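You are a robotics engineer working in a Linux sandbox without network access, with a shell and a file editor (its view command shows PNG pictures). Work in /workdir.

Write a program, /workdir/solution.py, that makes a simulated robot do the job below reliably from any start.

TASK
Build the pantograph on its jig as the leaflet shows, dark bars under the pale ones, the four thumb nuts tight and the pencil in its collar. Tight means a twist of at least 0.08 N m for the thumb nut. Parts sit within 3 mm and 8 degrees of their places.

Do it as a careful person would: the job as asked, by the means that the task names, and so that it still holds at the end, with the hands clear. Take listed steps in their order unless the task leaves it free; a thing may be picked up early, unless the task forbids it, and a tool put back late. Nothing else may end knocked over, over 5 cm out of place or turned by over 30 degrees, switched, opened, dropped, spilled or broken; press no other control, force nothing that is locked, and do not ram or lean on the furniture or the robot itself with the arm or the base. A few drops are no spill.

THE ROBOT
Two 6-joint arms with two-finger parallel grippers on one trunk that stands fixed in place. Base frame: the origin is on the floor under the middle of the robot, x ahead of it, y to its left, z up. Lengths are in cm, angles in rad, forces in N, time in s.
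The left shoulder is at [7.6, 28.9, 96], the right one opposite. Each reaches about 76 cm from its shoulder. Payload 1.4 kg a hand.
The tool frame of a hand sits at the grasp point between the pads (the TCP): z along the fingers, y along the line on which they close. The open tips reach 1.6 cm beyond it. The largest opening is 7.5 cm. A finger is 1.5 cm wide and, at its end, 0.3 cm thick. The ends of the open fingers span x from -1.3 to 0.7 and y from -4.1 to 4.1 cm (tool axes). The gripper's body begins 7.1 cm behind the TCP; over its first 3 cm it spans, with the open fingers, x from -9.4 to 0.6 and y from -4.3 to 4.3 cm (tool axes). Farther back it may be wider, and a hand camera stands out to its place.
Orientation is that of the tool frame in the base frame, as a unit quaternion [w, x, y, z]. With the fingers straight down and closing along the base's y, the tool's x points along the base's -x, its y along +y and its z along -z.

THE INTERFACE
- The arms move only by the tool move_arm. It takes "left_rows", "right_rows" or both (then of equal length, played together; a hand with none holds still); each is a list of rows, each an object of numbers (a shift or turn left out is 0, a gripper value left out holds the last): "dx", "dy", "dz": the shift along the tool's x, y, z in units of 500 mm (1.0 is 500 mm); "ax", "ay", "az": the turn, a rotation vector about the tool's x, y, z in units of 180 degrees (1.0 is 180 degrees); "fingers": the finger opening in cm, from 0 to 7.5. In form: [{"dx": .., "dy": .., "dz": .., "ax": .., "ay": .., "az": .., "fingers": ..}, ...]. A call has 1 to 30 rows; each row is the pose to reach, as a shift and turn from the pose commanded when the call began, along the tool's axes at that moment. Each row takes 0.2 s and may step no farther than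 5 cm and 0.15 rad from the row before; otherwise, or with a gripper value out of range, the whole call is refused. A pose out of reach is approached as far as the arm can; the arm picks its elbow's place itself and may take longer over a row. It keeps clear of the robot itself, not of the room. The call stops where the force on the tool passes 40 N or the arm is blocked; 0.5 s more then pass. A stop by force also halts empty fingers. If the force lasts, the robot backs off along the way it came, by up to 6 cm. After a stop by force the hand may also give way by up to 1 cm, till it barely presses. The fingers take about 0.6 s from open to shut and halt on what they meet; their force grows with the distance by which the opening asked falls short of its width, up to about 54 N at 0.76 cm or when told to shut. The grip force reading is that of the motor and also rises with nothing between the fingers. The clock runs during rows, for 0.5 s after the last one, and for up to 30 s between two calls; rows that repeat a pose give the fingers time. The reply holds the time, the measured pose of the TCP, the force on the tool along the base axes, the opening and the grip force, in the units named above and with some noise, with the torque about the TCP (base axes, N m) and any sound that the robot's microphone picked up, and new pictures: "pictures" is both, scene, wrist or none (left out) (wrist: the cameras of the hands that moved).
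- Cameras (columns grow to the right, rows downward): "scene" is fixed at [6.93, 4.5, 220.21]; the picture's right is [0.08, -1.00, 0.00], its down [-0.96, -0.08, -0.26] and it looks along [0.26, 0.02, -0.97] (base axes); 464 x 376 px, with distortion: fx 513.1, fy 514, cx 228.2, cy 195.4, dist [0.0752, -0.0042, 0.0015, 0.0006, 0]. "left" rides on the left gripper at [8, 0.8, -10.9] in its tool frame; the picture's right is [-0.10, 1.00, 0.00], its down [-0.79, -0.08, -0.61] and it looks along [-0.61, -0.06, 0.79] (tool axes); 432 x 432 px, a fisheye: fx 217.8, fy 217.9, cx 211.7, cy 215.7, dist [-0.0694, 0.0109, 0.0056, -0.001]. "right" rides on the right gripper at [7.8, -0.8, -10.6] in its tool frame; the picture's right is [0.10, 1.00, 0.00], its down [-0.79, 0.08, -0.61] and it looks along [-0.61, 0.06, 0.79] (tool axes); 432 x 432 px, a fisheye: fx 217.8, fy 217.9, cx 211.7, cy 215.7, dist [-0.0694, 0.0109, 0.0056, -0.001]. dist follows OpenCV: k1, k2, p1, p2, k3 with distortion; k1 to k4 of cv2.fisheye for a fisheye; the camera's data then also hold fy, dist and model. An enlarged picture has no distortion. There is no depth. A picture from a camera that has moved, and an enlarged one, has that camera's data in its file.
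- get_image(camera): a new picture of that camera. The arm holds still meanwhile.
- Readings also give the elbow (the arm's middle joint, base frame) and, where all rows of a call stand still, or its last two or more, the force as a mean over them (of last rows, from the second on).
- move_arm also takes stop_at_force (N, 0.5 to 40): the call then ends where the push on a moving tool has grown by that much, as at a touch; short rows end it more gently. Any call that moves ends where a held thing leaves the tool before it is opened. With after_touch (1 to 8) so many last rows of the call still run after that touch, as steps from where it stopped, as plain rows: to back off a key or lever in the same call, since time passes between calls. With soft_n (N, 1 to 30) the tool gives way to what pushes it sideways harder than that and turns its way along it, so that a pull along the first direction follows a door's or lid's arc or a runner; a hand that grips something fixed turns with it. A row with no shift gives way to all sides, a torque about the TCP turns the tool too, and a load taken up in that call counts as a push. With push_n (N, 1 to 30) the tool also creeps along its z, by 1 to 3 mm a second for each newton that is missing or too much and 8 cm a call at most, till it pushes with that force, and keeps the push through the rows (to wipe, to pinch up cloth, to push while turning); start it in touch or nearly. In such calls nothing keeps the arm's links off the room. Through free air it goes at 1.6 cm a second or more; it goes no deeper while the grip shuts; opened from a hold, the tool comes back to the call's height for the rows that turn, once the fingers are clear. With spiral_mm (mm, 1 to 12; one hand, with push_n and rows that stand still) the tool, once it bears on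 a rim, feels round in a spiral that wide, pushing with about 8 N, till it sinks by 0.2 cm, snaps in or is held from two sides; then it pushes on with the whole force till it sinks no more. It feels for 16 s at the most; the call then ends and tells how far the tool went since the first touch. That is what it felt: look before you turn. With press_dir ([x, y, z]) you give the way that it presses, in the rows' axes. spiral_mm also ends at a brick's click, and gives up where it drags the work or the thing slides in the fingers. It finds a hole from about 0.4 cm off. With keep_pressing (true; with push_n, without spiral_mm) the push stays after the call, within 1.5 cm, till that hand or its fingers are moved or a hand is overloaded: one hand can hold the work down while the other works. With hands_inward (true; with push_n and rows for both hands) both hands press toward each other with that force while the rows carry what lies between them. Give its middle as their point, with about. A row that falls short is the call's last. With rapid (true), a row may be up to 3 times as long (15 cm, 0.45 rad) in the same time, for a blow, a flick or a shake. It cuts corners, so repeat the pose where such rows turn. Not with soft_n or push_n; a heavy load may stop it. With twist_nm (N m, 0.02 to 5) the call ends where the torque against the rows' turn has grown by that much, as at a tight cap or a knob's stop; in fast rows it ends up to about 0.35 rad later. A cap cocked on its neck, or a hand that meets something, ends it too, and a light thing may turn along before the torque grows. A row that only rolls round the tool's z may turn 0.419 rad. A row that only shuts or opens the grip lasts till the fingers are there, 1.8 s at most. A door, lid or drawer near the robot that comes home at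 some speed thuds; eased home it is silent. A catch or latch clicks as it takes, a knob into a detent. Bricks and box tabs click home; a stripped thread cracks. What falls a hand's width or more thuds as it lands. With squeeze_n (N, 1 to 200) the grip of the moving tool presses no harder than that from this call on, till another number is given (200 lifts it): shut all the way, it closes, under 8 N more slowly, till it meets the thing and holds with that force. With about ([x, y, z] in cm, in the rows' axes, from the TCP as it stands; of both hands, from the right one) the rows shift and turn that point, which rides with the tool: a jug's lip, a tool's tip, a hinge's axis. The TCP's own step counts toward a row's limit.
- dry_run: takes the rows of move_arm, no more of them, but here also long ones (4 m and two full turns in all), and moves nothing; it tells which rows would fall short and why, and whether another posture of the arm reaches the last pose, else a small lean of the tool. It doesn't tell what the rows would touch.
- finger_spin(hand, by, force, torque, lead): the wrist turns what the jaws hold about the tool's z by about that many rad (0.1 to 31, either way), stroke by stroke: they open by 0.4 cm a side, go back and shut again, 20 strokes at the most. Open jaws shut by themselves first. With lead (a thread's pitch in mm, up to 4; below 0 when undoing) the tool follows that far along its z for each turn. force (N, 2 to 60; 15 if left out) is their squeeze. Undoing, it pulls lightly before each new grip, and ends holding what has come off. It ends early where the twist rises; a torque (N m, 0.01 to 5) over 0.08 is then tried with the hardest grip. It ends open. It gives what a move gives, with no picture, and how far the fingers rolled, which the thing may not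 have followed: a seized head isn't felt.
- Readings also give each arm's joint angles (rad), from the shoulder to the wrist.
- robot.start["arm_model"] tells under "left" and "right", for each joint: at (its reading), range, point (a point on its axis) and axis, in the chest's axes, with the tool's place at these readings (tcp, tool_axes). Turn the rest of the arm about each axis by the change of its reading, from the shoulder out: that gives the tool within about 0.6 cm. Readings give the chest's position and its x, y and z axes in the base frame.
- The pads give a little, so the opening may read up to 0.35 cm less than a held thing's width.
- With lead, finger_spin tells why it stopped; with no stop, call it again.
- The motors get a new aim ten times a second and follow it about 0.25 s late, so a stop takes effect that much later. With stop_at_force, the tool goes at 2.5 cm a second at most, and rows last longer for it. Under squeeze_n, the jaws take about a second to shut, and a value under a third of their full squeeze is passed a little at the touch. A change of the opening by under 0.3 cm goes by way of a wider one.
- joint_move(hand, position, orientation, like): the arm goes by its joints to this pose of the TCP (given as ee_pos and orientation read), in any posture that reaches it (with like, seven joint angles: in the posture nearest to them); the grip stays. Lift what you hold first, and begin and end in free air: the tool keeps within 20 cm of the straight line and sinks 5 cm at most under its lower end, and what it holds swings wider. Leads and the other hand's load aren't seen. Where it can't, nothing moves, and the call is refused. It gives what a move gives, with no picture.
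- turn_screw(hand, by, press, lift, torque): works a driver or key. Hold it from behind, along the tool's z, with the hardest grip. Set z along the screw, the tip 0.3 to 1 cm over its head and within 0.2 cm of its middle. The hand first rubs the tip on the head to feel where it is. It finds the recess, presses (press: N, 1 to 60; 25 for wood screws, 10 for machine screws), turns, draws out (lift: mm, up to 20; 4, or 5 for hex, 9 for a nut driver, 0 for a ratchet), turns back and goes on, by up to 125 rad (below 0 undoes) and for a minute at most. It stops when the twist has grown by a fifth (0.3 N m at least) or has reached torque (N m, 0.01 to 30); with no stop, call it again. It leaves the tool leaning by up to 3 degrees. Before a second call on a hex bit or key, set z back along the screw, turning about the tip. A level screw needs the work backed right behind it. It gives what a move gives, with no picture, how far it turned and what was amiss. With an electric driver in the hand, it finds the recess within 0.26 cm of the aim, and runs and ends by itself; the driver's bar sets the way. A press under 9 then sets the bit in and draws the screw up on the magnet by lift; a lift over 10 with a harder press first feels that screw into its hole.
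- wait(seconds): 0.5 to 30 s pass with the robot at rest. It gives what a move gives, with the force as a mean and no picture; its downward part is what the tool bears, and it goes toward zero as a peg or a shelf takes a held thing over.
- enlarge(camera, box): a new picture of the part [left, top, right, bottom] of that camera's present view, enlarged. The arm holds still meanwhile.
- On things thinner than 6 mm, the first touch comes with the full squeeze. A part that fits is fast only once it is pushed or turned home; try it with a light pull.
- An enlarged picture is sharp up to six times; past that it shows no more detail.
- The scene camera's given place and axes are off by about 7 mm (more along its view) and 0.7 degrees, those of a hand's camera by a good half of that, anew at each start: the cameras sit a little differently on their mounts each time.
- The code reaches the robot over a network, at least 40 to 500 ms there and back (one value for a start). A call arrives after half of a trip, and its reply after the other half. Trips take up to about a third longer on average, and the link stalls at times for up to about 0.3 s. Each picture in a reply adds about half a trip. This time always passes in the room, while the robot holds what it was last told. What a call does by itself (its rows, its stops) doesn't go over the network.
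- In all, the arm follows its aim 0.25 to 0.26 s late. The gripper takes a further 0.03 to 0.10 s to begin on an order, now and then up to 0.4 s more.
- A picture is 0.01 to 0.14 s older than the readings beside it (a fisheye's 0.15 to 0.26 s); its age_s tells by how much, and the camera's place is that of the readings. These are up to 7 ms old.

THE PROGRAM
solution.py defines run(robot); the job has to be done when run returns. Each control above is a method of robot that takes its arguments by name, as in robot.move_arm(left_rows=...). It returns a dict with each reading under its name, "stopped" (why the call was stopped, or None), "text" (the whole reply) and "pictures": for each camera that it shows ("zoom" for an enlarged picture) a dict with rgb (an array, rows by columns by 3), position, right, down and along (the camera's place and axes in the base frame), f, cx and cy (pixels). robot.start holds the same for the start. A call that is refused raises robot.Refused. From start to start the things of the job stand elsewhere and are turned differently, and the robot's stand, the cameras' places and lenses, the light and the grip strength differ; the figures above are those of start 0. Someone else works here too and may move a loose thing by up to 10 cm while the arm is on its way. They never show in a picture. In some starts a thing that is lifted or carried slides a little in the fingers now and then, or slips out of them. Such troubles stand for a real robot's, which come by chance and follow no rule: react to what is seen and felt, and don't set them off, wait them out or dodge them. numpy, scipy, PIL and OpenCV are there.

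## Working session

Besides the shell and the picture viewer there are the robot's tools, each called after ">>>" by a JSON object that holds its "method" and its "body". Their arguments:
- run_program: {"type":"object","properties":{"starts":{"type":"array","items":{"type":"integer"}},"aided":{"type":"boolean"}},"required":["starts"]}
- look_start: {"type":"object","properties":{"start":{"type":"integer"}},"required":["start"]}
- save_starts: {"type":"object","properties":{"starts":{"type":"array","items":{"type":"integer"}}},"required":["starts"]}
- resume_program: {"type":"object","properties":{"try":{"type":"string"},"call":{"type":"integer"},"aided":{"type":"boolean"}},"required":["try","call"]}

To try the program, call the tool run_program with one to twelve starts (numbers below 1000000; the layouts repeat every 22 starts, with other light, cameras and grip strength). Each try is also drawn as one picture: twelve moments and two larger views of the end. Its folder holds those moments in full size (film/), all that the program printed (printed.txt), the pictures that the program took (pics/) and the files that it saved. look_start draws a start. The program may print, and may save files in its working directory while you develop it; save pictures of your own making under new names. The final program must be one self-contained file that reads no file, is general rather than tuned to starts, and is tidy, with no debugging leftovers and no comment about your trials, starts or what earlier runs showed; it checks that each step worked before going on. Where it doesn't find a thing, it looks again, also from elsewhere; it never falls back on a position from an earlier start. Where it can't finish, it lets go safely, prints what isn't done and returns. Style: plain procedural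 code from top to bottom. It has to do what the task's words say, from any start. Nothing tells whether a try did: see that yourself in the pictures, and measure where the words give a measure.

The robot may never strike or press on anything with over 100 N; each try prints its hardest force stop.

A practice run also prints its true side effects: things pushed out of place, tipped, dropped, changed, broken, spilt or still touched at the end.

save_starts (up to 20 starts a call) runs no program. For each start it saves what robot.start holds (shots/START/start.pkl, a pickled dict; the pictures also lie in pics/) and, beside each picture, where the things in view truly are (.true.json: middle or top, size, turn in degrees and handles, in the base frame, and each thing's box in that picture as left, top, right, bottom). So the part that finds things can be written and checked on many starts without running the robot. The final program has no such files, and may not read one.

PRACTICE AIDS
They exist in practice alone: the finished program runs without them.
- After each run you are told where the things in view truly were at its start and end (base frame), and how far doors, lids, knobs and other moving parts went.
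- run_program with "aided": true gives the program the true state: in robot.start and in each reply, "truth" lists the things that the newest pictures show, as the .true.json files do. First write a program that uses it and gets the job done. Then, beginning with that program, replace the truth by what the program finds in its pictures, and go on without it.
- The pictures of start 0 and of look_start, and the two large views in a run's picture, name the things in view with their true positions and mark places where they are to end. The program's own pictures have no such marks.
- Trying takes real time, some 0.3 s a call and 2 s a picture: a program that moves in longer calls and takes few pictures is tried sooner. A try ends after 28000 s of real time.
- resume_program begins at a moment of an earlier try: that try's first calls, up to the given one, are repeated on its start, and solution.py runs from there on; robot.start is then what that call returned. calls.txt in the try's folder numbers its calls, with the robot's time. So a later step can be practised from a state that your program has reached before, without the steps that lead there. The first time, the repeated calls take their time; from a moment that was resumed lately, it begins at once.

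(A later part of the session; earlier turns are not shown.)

View /workdir/tmp/a.png

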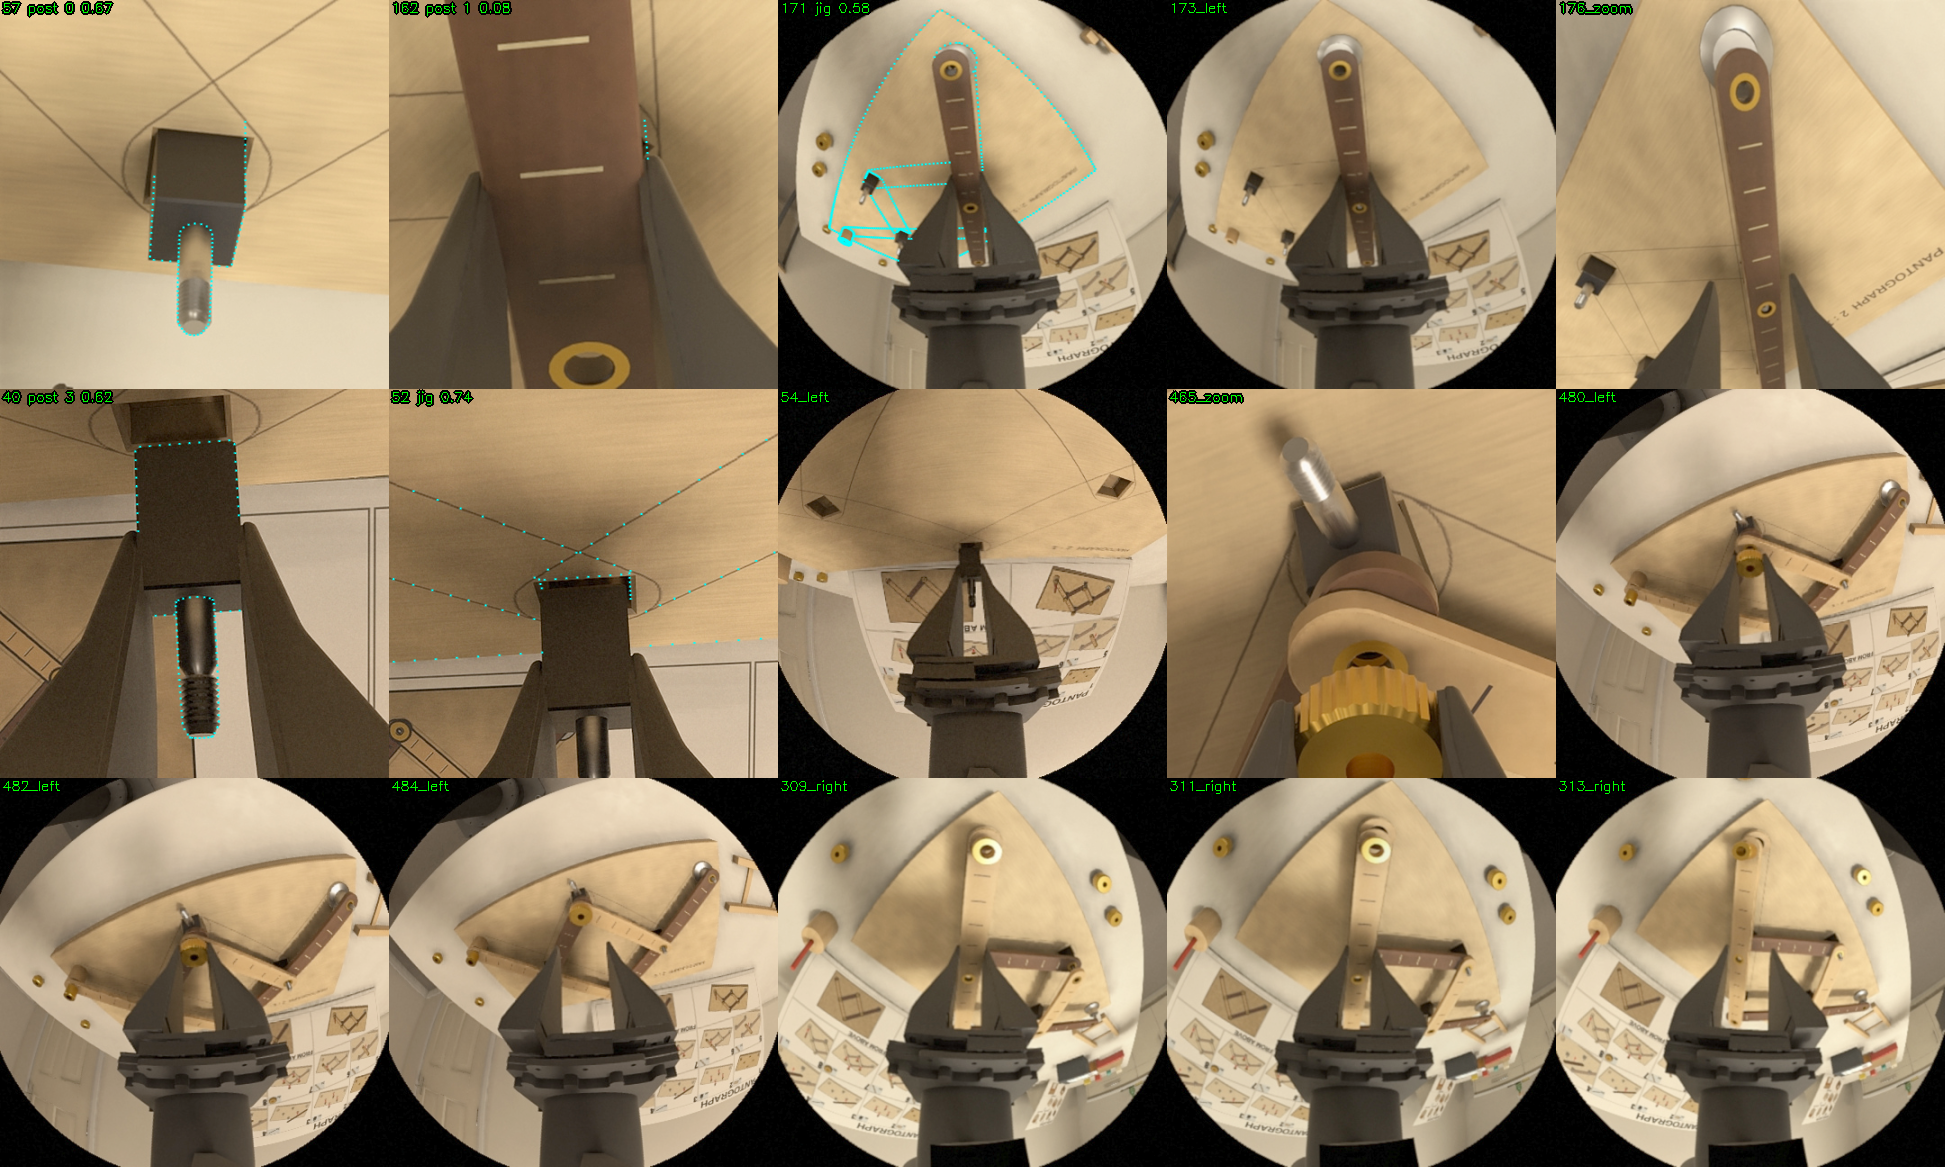

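```bash
cd /workdir; ls; wc -l src/*; cat src/00_head.py src/10_geometry.py src/20_shapes.py
```

```text
dev_tail.py
e1.py
e2.py
ed.py
exp_head.py
geo.py
lib.py
meas.py
mk.sh
mont.py
ov.py
pics
runs
shots
solution.py
src
start0
sy.sh
t1.py
t2.py
t3.py
t4.py
t5.py
t6.py
t7.py
t8.py
tmp
   28 src/00_head.py
  138 src/10_geometry.py
  149 src/20_shapes.py
  129 src/30_fit.py
  180 src/40_belief.py
  116 src/45_move.py
   48 src/50_look.py
  189 src/60_plan.py
  169 src/70_work.py
   60 src/90_run.py
 1206 total
"""Builds the pantograph on its jig."""
import functools
import itertools

import cv2
import numpy as np
from numpy.linalg import inv, norm
from scipy.linalg import block_diag
from scipy.spatial import ConvexHull
from scipy.spatial.transform import Rotation

TABLE = 74.0                      # height of the table top
PITCH = 11.2                      # from hole to hole in a bar
BOARD, SOCKET_FLOOR = 2.0, 1.2    # heights on the jig, above the table
BLOCK, STUD = 2.4, 4.55           # heights on a post
BAR = 0.6                         # thickness of a bar
NUT = 1.4                         # height of a nut
PENCIL = 8.5                      # length of the pencil
POINTS = {name: np.array([7.8 * i, 8.037 * j + 0.5]) for name, (i, j) in dict(
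    anchor=(-2, -1), left=(-1, 0), apex=(0, 1), right=(1, 0), ring=(2, -1), base=(0, -1)).items()}
SOCKETS = ("apex", "left", "right", "base")
BARS = {"long dark bar": ("anchor", "left", "apex"), "short dark bar": ("base", "right"),
        "short pale bar": ("left", "base"), "long pale bar": ("apex", "right", "ring")}

# Colours, as logarithms of their ratios to the table's.
WOOD, DARK_WOOD = np.log([1.06, 0.93, 0.73]), np.log([0.60, 0.44, 0.40])
BLACK, STEEL = np.log([0.25, 0.24, 0.25]), np.log([0.72, 0.70, 0.68])
BRASS, RED = np.log([0.80, 0.62, 0.24]), np.log([0.90, 0.32, 0.25])


# ---------------------------------------------------------------- geometry

def pose(turn=None, place=(0, 0, 0)):
    T = np.eye(4)
    if turn is not None:
        T[:3, :3] = turn
    T[:3, 3] = place
    return T


def rotation(vector):
    return cv2.Rodrigues(np.array(vector, float))[0]


def rotation_vector(turn):
    return Rotation.from_matrix(turn).as_rotvec()


def upright(place, yaw=0.0):
    return pose(rotation([0, 0, yaw]), place)


def shift(x, y, z):
    return pose(None, (x, y, z))


def twist(v):
    """The pose of a shift v[:3] and a turn v[3:]."""
    return pose(rotation(v[3:6]), v[:3])


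def untwist(T):
    return np.r_[T[:3, 3], rotation_vector(T[:3, :3])]


def difference(to, of):
    """Shift and turn, along the base axes, that lead from one pose to another."""
    return np.r_[to[:3, 3] - of[:3, 3], rotation_vector(to[:3, :3] @ of[:3, :3].T)]


def displaced(T, v):
    return pose(rotation(v[3:]) @ T[:3, :3], T[:3, 3] + v[:3])


def apply(T, points):
    return np.asarray(points, float) @ T[:3, :3].T + T[:3, 3]


def adjoint(T):
    """Takes a small twist in the frame T to the frame that T is given in."""
    A = np.zeros((6, 6))
    A[:3, :3] = A[3:, 3:] = T[:3, :3]
    A[:3, 3:] = np.cross(T[:3, 3], T[:3, :3].T).T
    return A


def unit(v):
    v = np.asarray(v, float)
    return v / (norm(v, axis=-1, keepdims=True) + 1e-12)


def yaw_of(T):
    return np.arctan2(T[1, 0], T[0, 0])


def wrapped(angle, period=2 * np.pi):
    return (angle + period / 2) % period - period / 2


def spread(x, y, z, about_x, about_y, about_z):
    """A pose covariance from deviations in cm and degrees."""
    return np.diag(np.r_[x, y, z, np.radians([about_x, about_y, about_z])] ** 2)


# ---------------------------------------------------------------- cameras

def given_camera(pic):
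    axes = np.array([pic["right"], pic["down"], pic["along"]], float).T
    return pose(Rotation.from_matrix(axes).as_matrix(), pic["position"])


def lens_scale(k, s):
    return 1 + s * (k[0] + s * (k[1] + s * (k[2] + s * k[3])))


def radial_lens(k, a, b):
    s = np.minimum(a * a + b * b, 4)
    scale = lens_scale([k[0], k[1], k[4], 0], s)
    return (a * scale + 2 * k[2] * a * b + k[3] * (s + 2 * a * a),
            b * scale + k[2] * (s + 2 * b * b) + 2 * k[3] * a * b)


def project(pic, points):
    """Pixels of points given in the camera's frame."""
    x, y, z = np.moveaxis(np.asarray(points, float), -1, 0)
    if pic.get("model") == "fisheye":
        r = np.hypot(x, y) + 1e-12
        angle = np.minimum(np.arctan2(r, z), 1.7)
        scale = angle * lens_scale(pic["dist"], angle * angle) / r
        a, b = x * scale, y * scale
    else:
        a, b = x / np.maximum(z, 1e-2), y / np.maximum(z, 1e-2)
        if "dist" in pic:
            a, b = radial_lens(pic["dist"], a, b)
    return np.stack([pic["f"] * a + pic["cx"], pic.get("fy", pic["f"]) * b + pic["cy"]], -1)


def rays(pic, pixels):
    """Unit directions, in the camera's frame, of pixels."""
    pixels = np.asarray(pixels, float)
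    a = (pixels[..., 0] - pic["cx"]) / pic["f"]
    b = (pixels[..., 1] - pic["cy"]) / pic.get("fy", pic["f"])
    if pic.get("model") == "fisheye":
        angle = r = np.hypot(a, b) + 1e-12
        for _ in range(8):
            angle = r / lens_scale(pic["dist"], angle * angle)
        return np.stack([a / r * np.sin(angle), b / r * np.sin(angle), np.cos(angle)], -1)
    x, y = a, b
    for _ in range(6 if "dist" in pic else 0):
        u, v = radial_lens(pic["dist"], x, y)
        x, y = x + a - u, y + b - v
    return unit(np.stack([x, y, np.ones_like(x)], -1))


def in_picture(pic, pixels, margin=3):
    rows, columns = pic["rgb"].shape[:2]
    u, v = pixels[..., 0], pixels[..., 1]
    inside = (u > margin) & (v > margin) & (u < columns - 1 - margin) & (v < rows - 1 - margin)
    if pic.get("model") == "fisheye":
        inside &= np.hypot(u - pic["cx"], v - pic["cy"]) < 1.02 * pic["f"] - margin
    return inside


def sample(image, pixels):
    pixels = np.asarray(pixels, np.float32)
    return cv2.remap(image, pixels[..., 0], pixels[..., 1], cv2.INTER_CUBIC, borderMode=cv2.BORDER_REPLICATE)


# ---------------------------------------------------------------- shapes
# A shape is a list of convex solids and a table of points along its edges. A row of the table holds
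# the point, the edge's direction, the normals and colours of the faces left and right of it, the
# length that the point stands for, the width of a printed line (else 0) and how true the edge is.

CREASE = -1.0    # the width of an edge whose sides differ by the light alone, in no known way


def shaded(colour, normal):
    return colour + (normal[2] - 1) * np.array([0.30, 0.34, 0.40])


def edge_points(a, b, normals, colours, step, width=0.0, slack=0.015):
    a, b = np.array(a, float), np.array(b, float)
    count = max(1, int(round(norm(b - a) / step)))
    points = a + (b - a) * (np.arange(count)[:, None] + 0.5) / count
    rest = np.r_[unit(b - a), normals[0], normals[1], colours[0], colours[1], norm(b - a) / count, width, slack]
    return np.c_[points, np.tile(rest, (count, 1))]


def solid(corners, colour, step=0.15, slack=0.015, matt=True, where=None):
    """The convex hull of some corners; where(points) picks the edge points that are to be used."""
    corners = np.array(corners, float)
    hull = ConvexHull(corners)
    normals = hull.equations[:, :3]
    table = []
    for face, (triangle, neighbours) in enumerate(zip(hull.simplices, hull.neighbors)):
        for k, other in enumerate(neighbours):
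            if other > face and normals[face] @ normals[other] < 0.9999:
                a, b = corners[triangle[k - 2]], corners[triangle[k - 1]]
                if (b - a) @ np.cross(normals[face], normals[other]) < 0:
                    a, b = b, a
                pair = normals[[face, other]]
                table.append(edge_points(a, b, pair, [shaded(colour, n) if matt else colour for n in pair],
                                         step, slack=slack))
    table = np.vstack(table)
    middle = corners.mean(0)
    body = dict(planes=np.unique(hull.equations.round(5), axis=0), colour=colour, middle=middle,
                radius=norm(corners - middle, axis=1).max(), corners=corners)
    return [body], table if where is None else table[where(table[:, :3])]


def mark(line, inner, outer, step=0.15, width=0.0, normal=(0, 0, 1), slack=0.01):
    """A line on a surface, with one colour to its left (or, with a width, on it) and one beside."""
    return [], np.vstack([edge_points(a, b, (normal, normal), (inner, outer), step, width, slack)
                          for a, b in zip(line[:-1], line[1:])])


def shape(*pieces):
    return dict(solids=[s for solids, _ in pieces for s in solids], edges=np.vstack([e for _, e in pieces]))


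def circle(radius, z, middle=(0, 0), count=24):
    angles = np.linspace(0, 2 * np.pi, count + 1)
    radius /= np.cos(np.pi / count)
    return np.c_[middle[0] + radius * np.cos(angles), middle[1] + radius * np.sin(angles), np.full(count + 1, z)]


def turned(profile, middle=(0, 0), count=24):
    return np.vstack([circle(radius, z, middle, count)[:-1] for radius, z in profile])


def box(xs, ys, zs):
    return list(itertools.product(xs, ys, zs))


def jig_shape():
    anchor, ring = POINTS["anchor"], POINTS["ring"]
    pieces = [solid(box((-18.48, 18.48), (-11.47, 11.47), (0.15, BOARD - 0.02)), WOOD, 0.5, 0.05,
                    where=lambda p: p[:, 2] > 1.9),
              solid(turned([(1.6, BOARD), (1.6, 2.35), (0.9, 2.58)], anchor), STEEL, 0.4, 0.05, False),
              solid(turned([(0.9, 2.5), (0.9, 3.6)], anchor), STEEL, 0.4, 0.05, False),
              solid(turned([(0.28, 3.6), (0.28, 4.72), (0.18, 4.9)], anchor, 16), STEEL, 0.2, 0.03, False),
              solid(turned([(1.2, BOARD), (1.2, 4.18)], ring), WOOD, 0.3, 0.03),
              mark(circle(0.63, 4.18, ring), WOOD - 0.8, WOOD, slack=0.02)]
    pieces[0][0][0]["hollows"] = 0.6
    for names in BARS.values():
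        a, b = POINTS[names[0]], POINTS[names[-1]]
        across = unit(b - a)[::-1] * [1.405, -1.405]
        for side in (across, -across):
            pieces.append(mark([[*(a + side), BOARD], [*(b + side), BOARD]], WOOD - 0.6, WOOD, 0.4, 0.035))
    for name in SOCKETS:
        for k in range(4):
            T = upright([*POINTS[name], BOARD], k * np.pi / 2)
            chamfer = T[:3, :3] @ unit([-1, 0, 0.75])
            pieces.append(mark(apply(T, [[0.85, -0.7, -0.2], [0.85, 0.7, -0.2]]), WOOD - 0.45, WOOD, 0.2,
                               normal=chamfer, slack=0.04))
            pieces.append(mark(apply(T, [[1, -0.8, 0], [1, 0.8, 0]]), WOOD - 0.45, WOOD, 0.2,
                               normal=-chamfer, slack=0.015))
    return shape(*pieces)


def post_shape():
    return shape(solid(box((-0.785, 0.785), (-0.785, 0.785), (0.015, BLOCK - 0.015)), BLACK, matt=False),
                 solid(turned([(0.3, BLOCK), (0.3, 3.5), (0.275, 4.38), (0.18, STUD)], count=16), STEEL,
                       0.1, 0.02, False))


def nut_shape():
    return shape(solid(turned([(1.0, 0.5), (1.09, 0.6), (1.09, 1.29), (1.0, NUT)], count=36), BRASS, 0.2, 0.035, False),
                 solid(turned([(0.7, 0), (0.7, 0.5)]), BRASS, 0.2, 0.03, False),
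                 mark(circle(1.0, NUT, count=36), BRASS - 0.2, BRASS, width=CREASE),
                 mark(circle(0.33, NUT), BRASS - 0.2, BRASS, width=CREASE, slack=0.005))


def bar_shape(name):
    holes = (np.arange(len(BARS[name])) - (len(BARS[name]) - 1) / 2) * PITCH
    colour, ink = (DARK_WOOD, WOOD) if "dark" in name else (WOOD, BLACK)
    ends = [turned([(0.99, 0.01), (0.99, BAR - 0.01)], (x, 0)) for x in (holes[0] - 0.25, holes[-1] + 0.25)]
    pieces = [solid(np.vstack(ends), colour, 0.3, 0.025)]
    for x, point in zip(holes, BARS[name]):
        if point == "ring":
            pieces += [solid(turned([(0.8, BAR), (0.8, 1.97)], (x, 0)), BRASS, matt=False),
                       mark(circle(0.41, 2.0, (x, 0), 16), BRASS - [0.7, 0.7, 0.2], BRASS)]
        else:
            pieces += [mark(circle(0.6, BAR, (x, 0)), BRASS, colour),
                       mark(circle(0.35, BAR, (x, 0), 16), colour - 0.5, BRASS, slack=0.02)]
    for k in range(6 * (len(holes) - 1)):
        if k % 6:
            x = holes[0] + k * PITCH / 6
            pieces.append(mark([[x, -0.45, BAR], [x, 0.45, BAR]], ink, colour, width=0.07))
    return shape(*pieces)


@functools.cache
def hand_shape(opening):
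    """The fingers and the gripper's body, in the tool frame."""
    pieces = [solid(box((-9, 0.6), (-4.8, 4.8), (-9, -6.3)), BLACK, where=lambda p: p[:, 2] > 0),
              solid(box((-7.5, -1), (-3, 3), (-19, -9)), BLACK, where=lambda p: p[:, 2] > 0)]
    # Sections of a finger: z, front, back, inner face, outer face at the front and at the back.
    cuts = [(1.6, 0.5, -0.74, 0.01, 0.24, 0.24), (1.52, 0.6, -0.8, 0.015, 0.275, 0.24),
            (-1.22, 0.6, -3.28, 0.135, 0.77, 0.5), (-4.0, 0.6, -5.8, 0.258, 1.94, 0.7),
            (-6.3, 0.6, -9.4, 0.26, 2.6, 1.0)]
    for side in (-1, 1):
        for part in (cuts[:3], cuts[2:4], cuts[3:]):
            corners = [(x, side * (y + opening / 2), z) for z, front, back, inner, thick, thin in part
                       for x, y in ((front, inner), (front, thick), (back, inner), (back, thin))]
            pieces.append(solid(corners, BLACK, 0.1, matt=False,
                                where=lambda p: (p[:, 2] > -3.9) & (p[:, 0] > -4)))
    return shape(*pieces)


SHAPES = {"jig": jig_shape(), "post": post_shape(), "nut": nut_shape(),
          "pencil": shape(solid(turned([(0.375, 1.2), (0.375, PENCIL)], count=16), RED, matt=False),
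                          solid(turned([(0.03, 0), (0.37, 1.2)], count=16), WOOD, slack=0.05)),
          "block": shape(solid(turned([(2.19, 0), (2.19, 3.98)], count=36), WOOD, 0.3, 0.03)),
          **{name: bar_shape(name) for name in BARS}}
```

```bash
cd /workdir; cat src/30_fit.py src/40_belief.py
```

```text
# ---------------------------------------------------------------- fitting shapes to pictures

HUES = np.array([[1 / 3, 1 / 3, 1 / 3], [1.3, 0, -1.3], [-1, 2, -1]]).T    # lightness, warmth, greenness


def cast(points, bodies):
    """For points in the camera's frame: whether a body hides them, and the colour behind them."""
    distance, direction = norm(points, axis=1), unit(points)
    hidden, behind = np.zeros(len(points), bool), np.zeros((len(points), 3))
    nearest = np.full(len(points), np.inf)
    for form, T in bodies:
        eye, along = -T[:3, 3] @ T[:3, :3], direction @ T[:3, :3]
        for body in form["solids"]:
            to_middle = body["middle"] - eye
            near = np.flatnonzero(to_middle @ to_middle - (along @ to_middle) ** 2 < body["radius"] ** 2)
            if not len(near):
                continue
            slope = along[near] @ body["planes"][:, :3].T + 1e-12
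            reach = -(body["planes"] @ np.r_[eye, 1]) / slope
            enter = np.where(slope < 0, reach, 0).max(1)
            leave = np.where(slope > 0, reach, np.inf).min(1)
            hidden[near] |= np.minimum(leave, distance[near]) - enter > 0.08 + body.get("hollows", 0)
            first = (leave - enter > 0.05) & (leave > distance[near] + 0.05) & (enter < nearest[near])
            nearest[near[first]], behind[near[first]] = enter[first], body["colour"]
    return hidden, behind


def visible_edges(pics, frame, group, others):
    """Points (in the frame), directions, contrasts and sizes of the edges that should show."""
    rows = []
    for form, T in group:
        edges = form["edges"]
        view = inv(frame @ T)[:3, 3] - edges[:, :3]
        facing = np.c_[(view * edges[:, 6:9]).sum(1), (view * edges[:, 9:12]).sum(1)] > 0
        points = apply(T, edges[:, :3])
        keep = facing.any(1) & ~(facing.all(1) & (edges[:, 12] == edges[:, 15]))
        keep &= np.any([in_picture(pic, project(pic, apply(frame, points))) for pic in pics], 0)
        rows.append(np.c_[points, edges[:, 3:6] @ T[:3, :3].T, edges[:, 12:], facing][keep])
    rows = np.vstack(rows)
    hidden, behind = cast(apply(frame, rows[:, :3]), [(form, frame @ T) for form, T in group] + others)
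    left = np.where(rows[:, 15:16] > 0, rows[:, 6:9], behind)
    right = np.where(rows[:, 16:17] > 0, rows[:, 9:12], behind)
    contrast = (right - left) @ HUES
    return np.c_[rows[:, :6], contrast, rows[:, 12:15]][~hidden & (norm(contrast, axis=1) > 0.15)]


def smooth_colours(pic):
    if "smooth" not in pic:
        pic["smooth"] = cv2.GaussianBlur(pic["rgb"].astype(np.float32), (0, 0), 0.6)
    return pic["smooth"]


def edge_matches(pic, frame, edges, root):
    """Looks across each edge for the three best steps in colour. root spans the doubt about the frame."""
    edges = edges[in_picture(pic, project(pic, apply(frame, edges[:, :3])))]
    if not len(edges):
        return np.zeros((0, 14))
    points, contrast, (length, width, slack) = edges[:, :3], edges[:, 6:9], edges[:, 9:12].T
    pixels = project(pic, apply(frame, points))
    run = (project(pic, apply(frame, points + 1e-3 * edges[:, 3:6])) - pixels) / 1e-3
    along = unit(run)
    across = along[:, ::-1] * [-1, 1]
    lever = np.stack([((project(pic, apply(frame, points + 1e-3 * axis)) - pixels) * across).sum(1) / 1e-3
                      for axis in np.eye(3)], 1)
    jacobian = np.c_[lever, np.cross(points, lever)]
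    scale = norm(lever, axis=1)
    reach = np.clip(2.5 * np.percentile(norm(jacobian @ root, axis=1), 80), 3, 70)
    step = np.maximum(0.5 if reach < 25 else 1.0, width * scale / 4)
    count = int(reach / step.min()) + 5
    offsets = np.arange(-count, count + 1) * step[:, None]
    line = pixels[:, None] + offsets[..., None] * across[:, None]
    span = np.clip(length * norm(run, axis=1) / 3, 0.5, 2)[:, None, None] * along[:, None]
    profile = np.mean([sample(smooth_colours(pic), line + k * span) for k in (-1, 0, 1)], 0)
    hues, light = np.log(np.maximum(profile, 0) + 10) @ HUES, profile.sum(2)
    is_line = (width > 0)[:, None]
    change = np.where(is_line[..., None], (hues[:, 8:] + hues[:, :-8]) / 2 - hues[:, 4:-4], hues[:, 8:] - hues[:, :-8])
    sharp = np.where(is_line, (light[:, 7:-1] + light[:, 1:-7] - 2 * light[:, 4:-4]) * np.sign(contrast[:, :1]),
                     norm(profile[:, 6:-2] - profile[:, 2:-6], axis=2))
    agree = np.where((width == CREASE)[:, None], norm(change, axis=2),
                     np.maximum((change * unit(contrast)[:, None]).sum(2), 0))
    lopsided = np.where(is_line, 0.5 * norm(hues[:, 8:] - hues[:, :-8], axis=2), 0)
    expected = norm(contrast, axis=1) * np.where(width > 0, np.clip(width * scale / 2.5, 0.1, 1), 1)
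    score = np.minimum(agree / (0.6 * expected[:, None]), 1) ** 2
    score *= np.minimum(1.15 * agree / (np.hypot(norm(change, axis=2), 2 * lopsided) + 1e-6), 1) ** 2
    before, at, after = sharp[:, :-2], sharp[:, 1:-1], sharp[:, 2:]
    score = score[:, 1:-1] * ((at >= before) & (at > after))
    exact = offsets[:, 5:-5] + step[:, None] * np.clip(0.5 * (after - before) / (2 * at - before - after + 1e-6), -1, 1)
    best = np.argsort(-score * np.exp(-0.5 * (exact / (reach + 1)) ** 2), axis=1)[:, :3]
    weight = np.minimum(length * norm(run, axis=1), 5) / 5 * np.minimum(norm(contrast, axis=1) / 0.4, 1)
    return np.c_[jacobian, np.take_along_axis(exact, best, 1), np.take_along_axis(score, best, 1), weight,
                 np.hypot(0.35, slack * scale)]


def settle(matches, root, start, tries, search):
    """The most likely change (in units of root) from the expected pose, its doubt and the share of edges met."""
    J = matches[:, :6] @ root
    offsets, scores = matches[:, 6:9] + (J @ start)[:, None], matches[:, 9:12]
    weight, noise = matches[:, 12], matches[:, 13]
    x = start + search * np.random.default_rng(0).normal(size=(tries, 6)) * (np.arange(tries) > 0)[:, None]
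    for width in np.r_[0.5 * search * 0.7 ** np.arange(12 if search else 0), 0, 0, 0]:
        sigma = np.hypot(noise, width * norm(J, axis=1))
        likely = scores * np.exp(-0.5 * ((offsets - (x @ J.T)[..., None]) / (1.6 * sigma[:, None])) ** 2)
        share = likely / (likely.sum(2, keepdims=True) + 0.15) * (0.3 * weight / sigma ** 2)[:, None]
        information = np.eye(6) + (J.T * share.sum(2)[:, None]) @ J
        x = np.linalg.solve(information, ((share * offsets).sum(2) @ J)[..., None])[..., 0]
    met = likely.max(2) @ weight
    k = np.argmax(met - 0.5 * (x * x).sum(1))
    return x[k], inv(information[k]), met[k] / weight.sum()


def fit(pics, frame, group, others, doubt):
    """Fits the pose, in the camera's frame, of a rigid group of shapes to pictures from one place.

    group holds shapes with their poses in the frame, others those of further bodies in the camera's;
    doubt is the covariance of the frame along its own axes. Gives pose, doubt and share of edges met.
    """
    root = np.linalg.cholesky(doubt + 1e-12 * np.eye(6))
    x, left, met = np.zeros(6), np.eye(6), 0.0
    for search, tries in ((1.0, 24), (0.25, 2), (0.0, 1), (0.0, 1)):
        now = frame @ twist(root @ x)
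        edges = visible_edges(pics, now, group, others)
        window = root * search if search else 1.5 * root @ np.linalg.cholesky(left)
        matches = np.vstack([edge_matches(pic, now, edges, window) for pic in pics])
        if matches[:, 12].sum() < 2:
            return frame, doubt, 0.0
        x, left, met = settle(matches, root, x, tries, search)
    return frame @ twist(root @ x), root @ left @ root.T, met


# ---------------------------------------------------------------- the arms' kinematics

HANDS = ("left", "right")
SHOULDER, UPPER_ARM, FOREARM, WRIST, TOOL = 2.0, 26.4, (-6.0, 24.5), 7.4, (4.4, 0, 16.63)
LINKS = np.array([(0, 0, 0), (SHOULDER, 0, 0), (0, 0, UPPER_ARM), (FOREARM[0], 0, FOREARM[1]), (0, 0, WRIST), (0, 0, 0)])
AXES = np.eye(3)[[2, 1, 1, 1, 0, 2]]
STRAIGHT = np.array([0, 0, 0, 0, np.pi / 2, 0])
LIMITS = np.array([(-2.5, -1.45, 0.55, -1.45, 0.15, -2.0), (2.5, 2.0, 2.85, 1.45, 3.0, 2.0)])


def chain(q):
    """The tool's pose in the arm's base, the twist of each joint and the weight's torque on it."""
    T, twists, places = pose(), [], []
    for link, axis, angle in zip(LINKS, AXES, q - STRAIGHT):
        T = T @ pose(rotation(axis * angle), link)
        twists.append(T[:3, :3] @ axis)
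        places.append(T[:3, 3])
    axes, places, T = np.array(twists), np.array(places), T @ shift(*TOOL)
    radii = np.r_[places[:5], apply(T, [[-4.4, 0, -11]])] @ [np.cos(q[0]), np.sin(q[0]), 0]
    weights = np.array([0, 0, 0.10, 0.045, 0.08, 0.08])
    torques = [(radii[k:] - radii[k]) @ weights[k:] for k in (1, 2, 3)]
    return T, np.c_[np.cross(places, axes), axes].T, np.r_[0, torques, 0, 0]


def unchain(T):
    """The joint angles for a pose of the tool in the arm's base; out of reach the elbow is straight."""
    wrist = apply(T, -np.array(TOOL))
    waist = np.arctan2(wrist[1], wrist[0])
    R = rotation([0, 0, -waist]) @ T[:3, :3]
    pitch = np.arctan2(R[0, 2], R[2, 2]) % (2 * np.pi)
    out, up = np.hypot(*wrist[:2]) - WRIST * np.sin(pitch) - SHOULDER, wrist[2] - WRIST * np.cos(pitch)
    forearm = np.hypot(*FOREARM)
    bend = np.arccos(np.clip((out ** 2 + up ** 2 - UPPER_ARM ** 2 - forearm ** 2) / (2 * UPPER_ARM * forearm), -1, 1))
    shoulder = np.arctan2(out, up) - np.arctan2(forearm * np.sin(bend), UPPER_ARM + forearm * np.cos(bend))
    elbow = bend - np.arctan2(*FOREARM)
    return STRAIGHT + [waist, shoulder, elbow, pitch - shoulder - elbow, -np.arcsin(R[1, 2]), np.arctan2(R[1, 0], R[1, 1])]


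def leeway(q):
    """How far the joints are from their limits; below zero a pose is out of reach."""
    return min((q - LIMITS[0]).min(), (LIMITS[1] - q).min())


# ---------------------------------------------------------------- what is believed about the cell
# Things form a tree: each has a pose in the frame of what carries it. One Kalman filter holds the
# doubt about all these poses and about the errors in the arms' joints.

things, arms, cell = {}, {}, {}


def new_unknowns(doubt):
    known = len(cell["doubt"])
    cell["doubt"] = block_diag(cell["doubt"], doubt)
    return slice(known, known + len(doubt))


def put(name, kind, carrier, T, doubt):
    """Sets a thing's pose anew, forgetting what was known of it."""
    at = things[name]["at"] if name in things else new_unknowns(doubt)
    cell["doubt"][at] = cell["doubt"][:, at] = 0
    cell["doubt"][at, at] = doubt
    things[name] = dict(kind=kind, carrier=carrier, pose=T, at=at)


def error_terms(q, side):
    """How offset, slack, play and sag add up to the error of each joint."""
    return np.hstack([np.eye(6), np.eye(6), np.diag(side), np.diag(chain(q)[2])])


def locate(name):
    """A thing's pose in the base frame, and its twist for a change of each unknown."""
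    if name is None:
        return pose(), np.zeros((6, len(cell["doubt"])))
    T, G = locate(things[name]["carrier"])
    if name in arms:
        arm = arms[name]
        terms = error_terms(arm["joints"], arm["side"])
        tool, twists, _ = chain(arm["joints"] + terms @ arm["errors"])
        G[:, arm["at"]] = adjoint(T) @ twists @ terms
        T = T @ tool
    T = T @ things[name]["pose"]
    G[:, things[name]["at"]] = adjoint(T)
    return T, G


def where(name, of=None):
    return inv(locate(of)[0]) @ locate(name)[0]


def relation(name, of):
    """A thing's pose in another's frame, and its twist, along its own axes, for each unknown."""
    (T, G), (U, V) = locate(name), locate(of)
    return inv(U) @ T, adjoint(inv(T)) @ (G - V)


def hand_over(name, carrier, doubt, T=None):
    """Lets something else carry a thing from now on; T is its new pose in the base frame, if it has moved."""
    relative, H = relation(name, carrier)
    at, change = things[name]["at"], np.eye(len(cell["doubt"]))
    change[at] = H
    cell["doubt"] = change @ cell["doubt"] @ change.T
    cell["doubt"][at, at] += doubt
    things[name].update(carrier=carrier, pose=relative if T is None else inv(where(carrier)) @ T)


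def learn(H, before, change, after):
    """Takes in that a relation, with the doubt before, has been found changed, with the doubt after."""
    gain = cell["doubt"] @ H.T @ inv(before)
    step = gain @ change
    doubt = cell["doubt"] - gain @ (before - after) @ gain.T
    cell["doubt"] = (doubt + doubt.T) / 2
    for thing in things.values():
        thing["pose"] = thing["pose"] @ twist(step[thing["at"]])
    for arm in arms.values():
        arm["errors"] = arm["errors"] + step[arm["at"]]


def tool_at(hand, q, side):
    """Where the tool truly is at these readings of the joints."""
    return where(hand + " base") @ chain(q + error_terms(q, side) @ arms[hand]["errors"])[0] @ things[hand]["pose"]


def joints_for(hand, T, side=np.zeros(6)):
    """What the joints will read when the tool truly has this pose."""
    q = unchain(inv(things[hand + " base"]["pose"]) @ T @ inv(things[hand]["pose"]))
    return q - error_terms(q, side) @ arms[hand]["errors"]


def read_pose(reply, hand):
    w, x, y, z = reply[hand + "_orientation"]
    return pose(Rotation.from_quat([x, y, z, w]).as_matrix(), reply[hand + "_ee_pos"])


def read_joints(reply, hand, base):
    """The joints' readings, refined by the finer reading of the tool's pose."""
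    mirror = [-1, 1, 1, 1, -1, -1] if hand == "left" else 1
    q = STRAIGHT + (np.delete(reply[hand + "_joint angles"], 2) - STRAIGHT) * mirror
    T, twists, _ = chain(q)
    weights = np.array([0.08, 0.08, 0.08, 0.8, 0.8, 0.8])
    J = weights[:, None] * (adjoint(shift(*-T[:3, 3])) @ twists)
    return q + np.linalg.solve(J.T @ J + np.eye(6), J.T @ (weights * difference(inv(base) @ read_pose(reply, hand), T)))


def take_readings(reply):
    for hand, arm in arms.items():
        if hand + "_ee_pos" not in reply:
            continue
        q = read_joints(reply, hand, arm["base"])
        way = np.maximum(abs(q - arm["joints"]) - 0.001, 0)
        arm.update(joints=q, opening=reply[hand + "_grip_width"], force=np.array(reply[hand + "_ft_force"]),
                   side=np.tanh((arm["aim"] - q) / (0.15 * FRICTION)) if way.any() or arm["driven"] else arm["side"],
                   driven=False)
        kept, slack = np.exp(-way / 0.15), np.arange(6, 12) + arm["at"].start
        arm["errors"][6:12] *= kept
        cell["doubt"][slack] *= kept[:, None]
        cell["doubt"][:, slack] *= kept
        cell["doubt"][slack, slack] += (1 - kept ** 2) * np.radians(0.15) ** 2


def begin(robot):
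    """Sets up the belief from the first readings."""
    for store in (things, arms, cell):
        store.clear()
    cell.update(robot=robot, doubt=np.zeros((0, 0)), pictures={})
    start = robot.start
    put("scene camera", None, None, given_camera(start["pictures"]["scene"]), spread(0.8, 0.8, 1.5, 0.7, 0.7, 0.7))
    for hand in HANDS:
        base = shift(*start["arm_model"][hand]["point"][0][:2], round(start["chest position"][2], 1))
        q = read_joints(start, hand, base)
        deviations = np.radians(np.repeat([2.0, 0.15, 0.05, 0.15], 6))
        arms[hand] = dict(base=base, joints=q, aim=q, side=np.zeros(6), driven=False, holds=None,
                          friction=FRICTION * [[1, 0.8, 1, 1, 1, 1], [1, 1.3, 1, 1, 1, 1]], at=new_unknowns(np.diag(deviations ** 2)),
                          errors=np.r_[np.zeros(12), -PLAY, np.zeros(6)])
        put(hand + " base", None, None, base, spread(0.4, 0.4, 0.4, 0.3, 0.3, 0.1))
        put(hand, "hand", hand + " base", pose(), spread(0.2, 0.2, 0.3, 0.3, 0.3, 0.1))
        put(hand + " camera", None, hand, inv(read_pose(start, hand)) @ given_camera(start["pictures"][hand]),
            spread(0.35, 0.35, 0.5, 0.35, 0.35, 0.35))
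    take_readings(start)
```

```bash
cd /workdir; cat src/45_move.py src/50_look.py
```

```text
# ---------------------------------------------------------------- moving

FRICTION = np.radians([0.38, 1.4, 1.0, 0.85, 0.72, 0.8])    # by this much each joint trails its aim
PLAY = np.radians([0.16, 0.1, 0.02, 0.17, 0.17, 0.2])        # and the link trails its motor
JUMP = np.radians([0.12, 0.3, 0.3, 0.12, 0.1, 0.15])         # how inexact a small step of each joint is


def row_to(start, T, fingers):
    step = untwist(inv(start) @ T) / [50, 50, 50, np.pi, np.pi, np.pi]
    row = dict(zip(("dx", "dy", "dz", "ax", "ay", "az"), map(float, step)))
    return row if fingers is None else dict(row, fingers=float(np.clip(fingers, 0, 7.5)))


def send(hand, aims, picture=False, **options):
    """Plays a list of (joint aims, finger opening or None), one row each unless a step is too long."""
    arm, rows = arms[hand], []
    last = arm["aim"]
    for q, fingers in aims:
        poses = [chain(last + (q - last) * k / 4)[0] for k in range(5)]
        steps = np.array([difference(b, a) for a, b in zip(poses, poses[1:])])
        count = 1 + int(4 * max(norm(steps[:, :3], axis=1).max() / 4.5, norm(steps[:, 3:], axis=1).max() / 0.135))
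        rows += [(last + (q - last) * k / count, fingers) for k in range(1, count + 1)]
        last = q
    cell["pictures"].clear()
    while rows:
        part, rows = rows[:22], rows[22:]
        start = chain(arm["aim"])[0]
        reply = cell["robot"].move_arm(**{hand + "_rows": [row_to(start, chain(q)[0], fingers) for q, fingers in part]},
                                       pictures="wrist" if picture and not rows else "none", **options)
        arm.update(aim=part[-1][0], driven=True)
        take_readings(reply)
        cell["pictures"].update(reply["pictures"])
    return reply


def follow(hand, path, fingers=None, picture=False, touching=False, **options):
    """Leads the joints along a path of readings, aiming ahead of it by their friction.

    In free air, what they fall short at the end tells the friction for the next time.
    """
    arm, aims = arms[hand], []
    side = np.sign(arm["side"])
    for last, q in zip(path, path[1:]):
        moves = abs(q - last) > 3e-4
        turns = moves & (np.sign(q - last) != side)
        side = np.where(moves, np.sign(q - last), side)
        friction = side * np.where(side > 0, *arm["friction"])
        if not aims or (abs(q - last) * turns).max() > 0.01:
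            aims.append((last + friction * np.where(moves, 0.85, 0.4), fingers))
        aims.append((q + friction * np.where(moves, 1, 0.4), fingers))
    reply = send(hand, aims + aims[-1:] * 2 + [(path[-1] + 0.4 * friction, fingers)], picture, **options)
    if not touching:
        short = np.clip(side * moves * (path[-1] - arm["joints"]), -0.015, 0.015)
        arm["friction"] = np.clip(arm["friction"] + 0.6 * short * [side > 0, side < 0], 0.3 * FRICTION, 2 * FRICTION)
    return reply


def straight(hand, start, end, step):
    """The joints' readings along a straight way between two poses of the tool, without the first."""
    change = difference(end, start)
    count = 1 + int(max(norm(change[:3]) / step, norm(change[3:]) / 0.1))
    poses = [displaced(start, change * k / count) for k in range(count + 1)]
    plain = np.array([joints_for(hand, T) for T in poses])
    return [joints_for(hand, T, side) for T, side in zip(poses[1:], np.sign(np.diff(plain, axis=0)))]


def glide(hand, *poses, step=1.5, **options):
    """Moves the tool through some poses on straight lines."""
    path = [arms[hand]["joints"]]
    for start, end in zip((where(hand),) + poses, poses):
        path += straight(hand, start, end, step)
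    return follow(hand, path, **options)


def set_fingers(hand, opening, rows=1, picture=False, **options):
    send(hand, [(arms[hand]["aim"], opening)] * rows, picture, **options)
    return arms[hand]["opening"]


def raised(T, height):
    return shift(0, 0, height) @ T


def miss(hand, goal, point):
    """The shift of a point (tool frame) and the turn that would bring the tool to a pose; and each joint's share."""
    T = where(hand)
    twists = adjoint(shift(*-apply(T, point)) @ where(hand + " base")) @ chain(arms[hand]["joints"])[1]
    return difference(goal @ shift(*point), T @ shift(*point)), twists


def home_in(hand, goal, point, tolerance, above=0.0, tries=8):
    """Nudges the fewest joints till the tool has a pose. Tells how many tolerances it is still off.

    With above, it stays that much higher, at the place from which the shoulder alone lowers it to the pose.
    """
    arm = arms[hand]
    tolerance = np.r_[tolerance[:3], np.radians(tolerance[3:])]
    for attempt in range(tries + 1):
        error, J = miss(hand, goal, point)
        weigh = np.eye(6)
        if above:
            weigh[[0, 1, 3, 4], 2] = -J[[0, 1, 3, 4], 1] / J[2, 1]
        error, J = (weigh @ error + [0, 0, above, 0, 0, 0]) / tolerance, weigh @ J / tolerance[:, None]
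        best, change = error @ error - 0.3, None
        for chosen in itertools.product((0, 1), repeat=6):
            step = np.linalg.lstsq(J * chosen, error, rcond=1e-9)[0] * chosen
            cost = norm(error - J @ step) ** 2 + norm(J * chosen * JUMP) ** 2 * 0.4
            if cost < best:
                best, change = cost, step
        if abs(error).max() < 1 or change is None or attempt == tries:
            break
        change += (change != 0) * (arm["side"] - np.sign(change)) * arm["errors"][12:18]
        follow(hand, [arm["joints"], arm["joints"] + change])
    return abs(error).max()


# ---------------------------------------------------------------- looking

def shape_of(name):
    kind = things[name]["kind"]
    return hand_shape(round(arms[name]["opening"], 2)) if kind == "hand" else SHAPES.get(kind)


def picture(camera):
    """What a camera sees now."""
    if camera not in cell["pictures"]:
        cell["pictures"][camera] = cell["robot"].get_image(camera=camera)["pictures"][camera]
    return cell["pictures"][camera]


def close_up(camera, place, radius):
    """An enlarged picture round a place in the base frame, in a list that is empty if it is out of view."""
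    pic = cell["robot"].start["pictures"][camera]
    point = apply(inv(where(camera + " camera")), place)
    pixel, size = project(pic, point), np.array(pic["rgb"].shape[1::-1])
    if point[2] < 1 or not in_picture(pic, pixel):
        return []
    half = np.clip(pic["f"] * radius / norm(point) / size[0], 1 / 12, 1 / 4) * size
    middle = np.clip(pixel, half, size - half)
    box = np.r_[middle - half, middle + half].astype(int).tolist()
    return [cell["robot"].enlarge(camera=camera, box=box)["pictures"]["zoom"]]


def observe(camera, name, pics, least=0.35):
    """Fits a thing to pictures and, if enough of its edges are met, learns from it. Gives the share met."""
    eye = camera + " camera"
    frame, H = relation(name, eye)
    view = unit(frame[:3, 3]) @ frame[:3, :3]
    noise = spread(0.01, 0.01, 0.01, 0.1, 0.1, 0.05)
    noise[:3, :3] += np.outer(view, view) * (0.003 * norm(frame[:3, 3])) ** 2
    before = H @ cell["doubt"] @ H.T + noise
    to_camera = inv(where(eye))
    others = [(shape_of(other), to_camera @ where(other)) for other in things if other != name and shape_of(other)]
    found, after, met = fit(pics, frame, [(shape_of(name), pose())], others, before) if pics else (frame, before, 0.0)
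    if met > least:
        learn(H, before, untwist(inv(frame) @ found), after)
    return met


def inspect(camera, name, point=(0, 0, 0), radius=2.5, least=0.35):
    """Observes a thing in a close-up of one of its points."""
    return observe(camera, name, close_up(camera, apply(where(name), point), radius), least)
```

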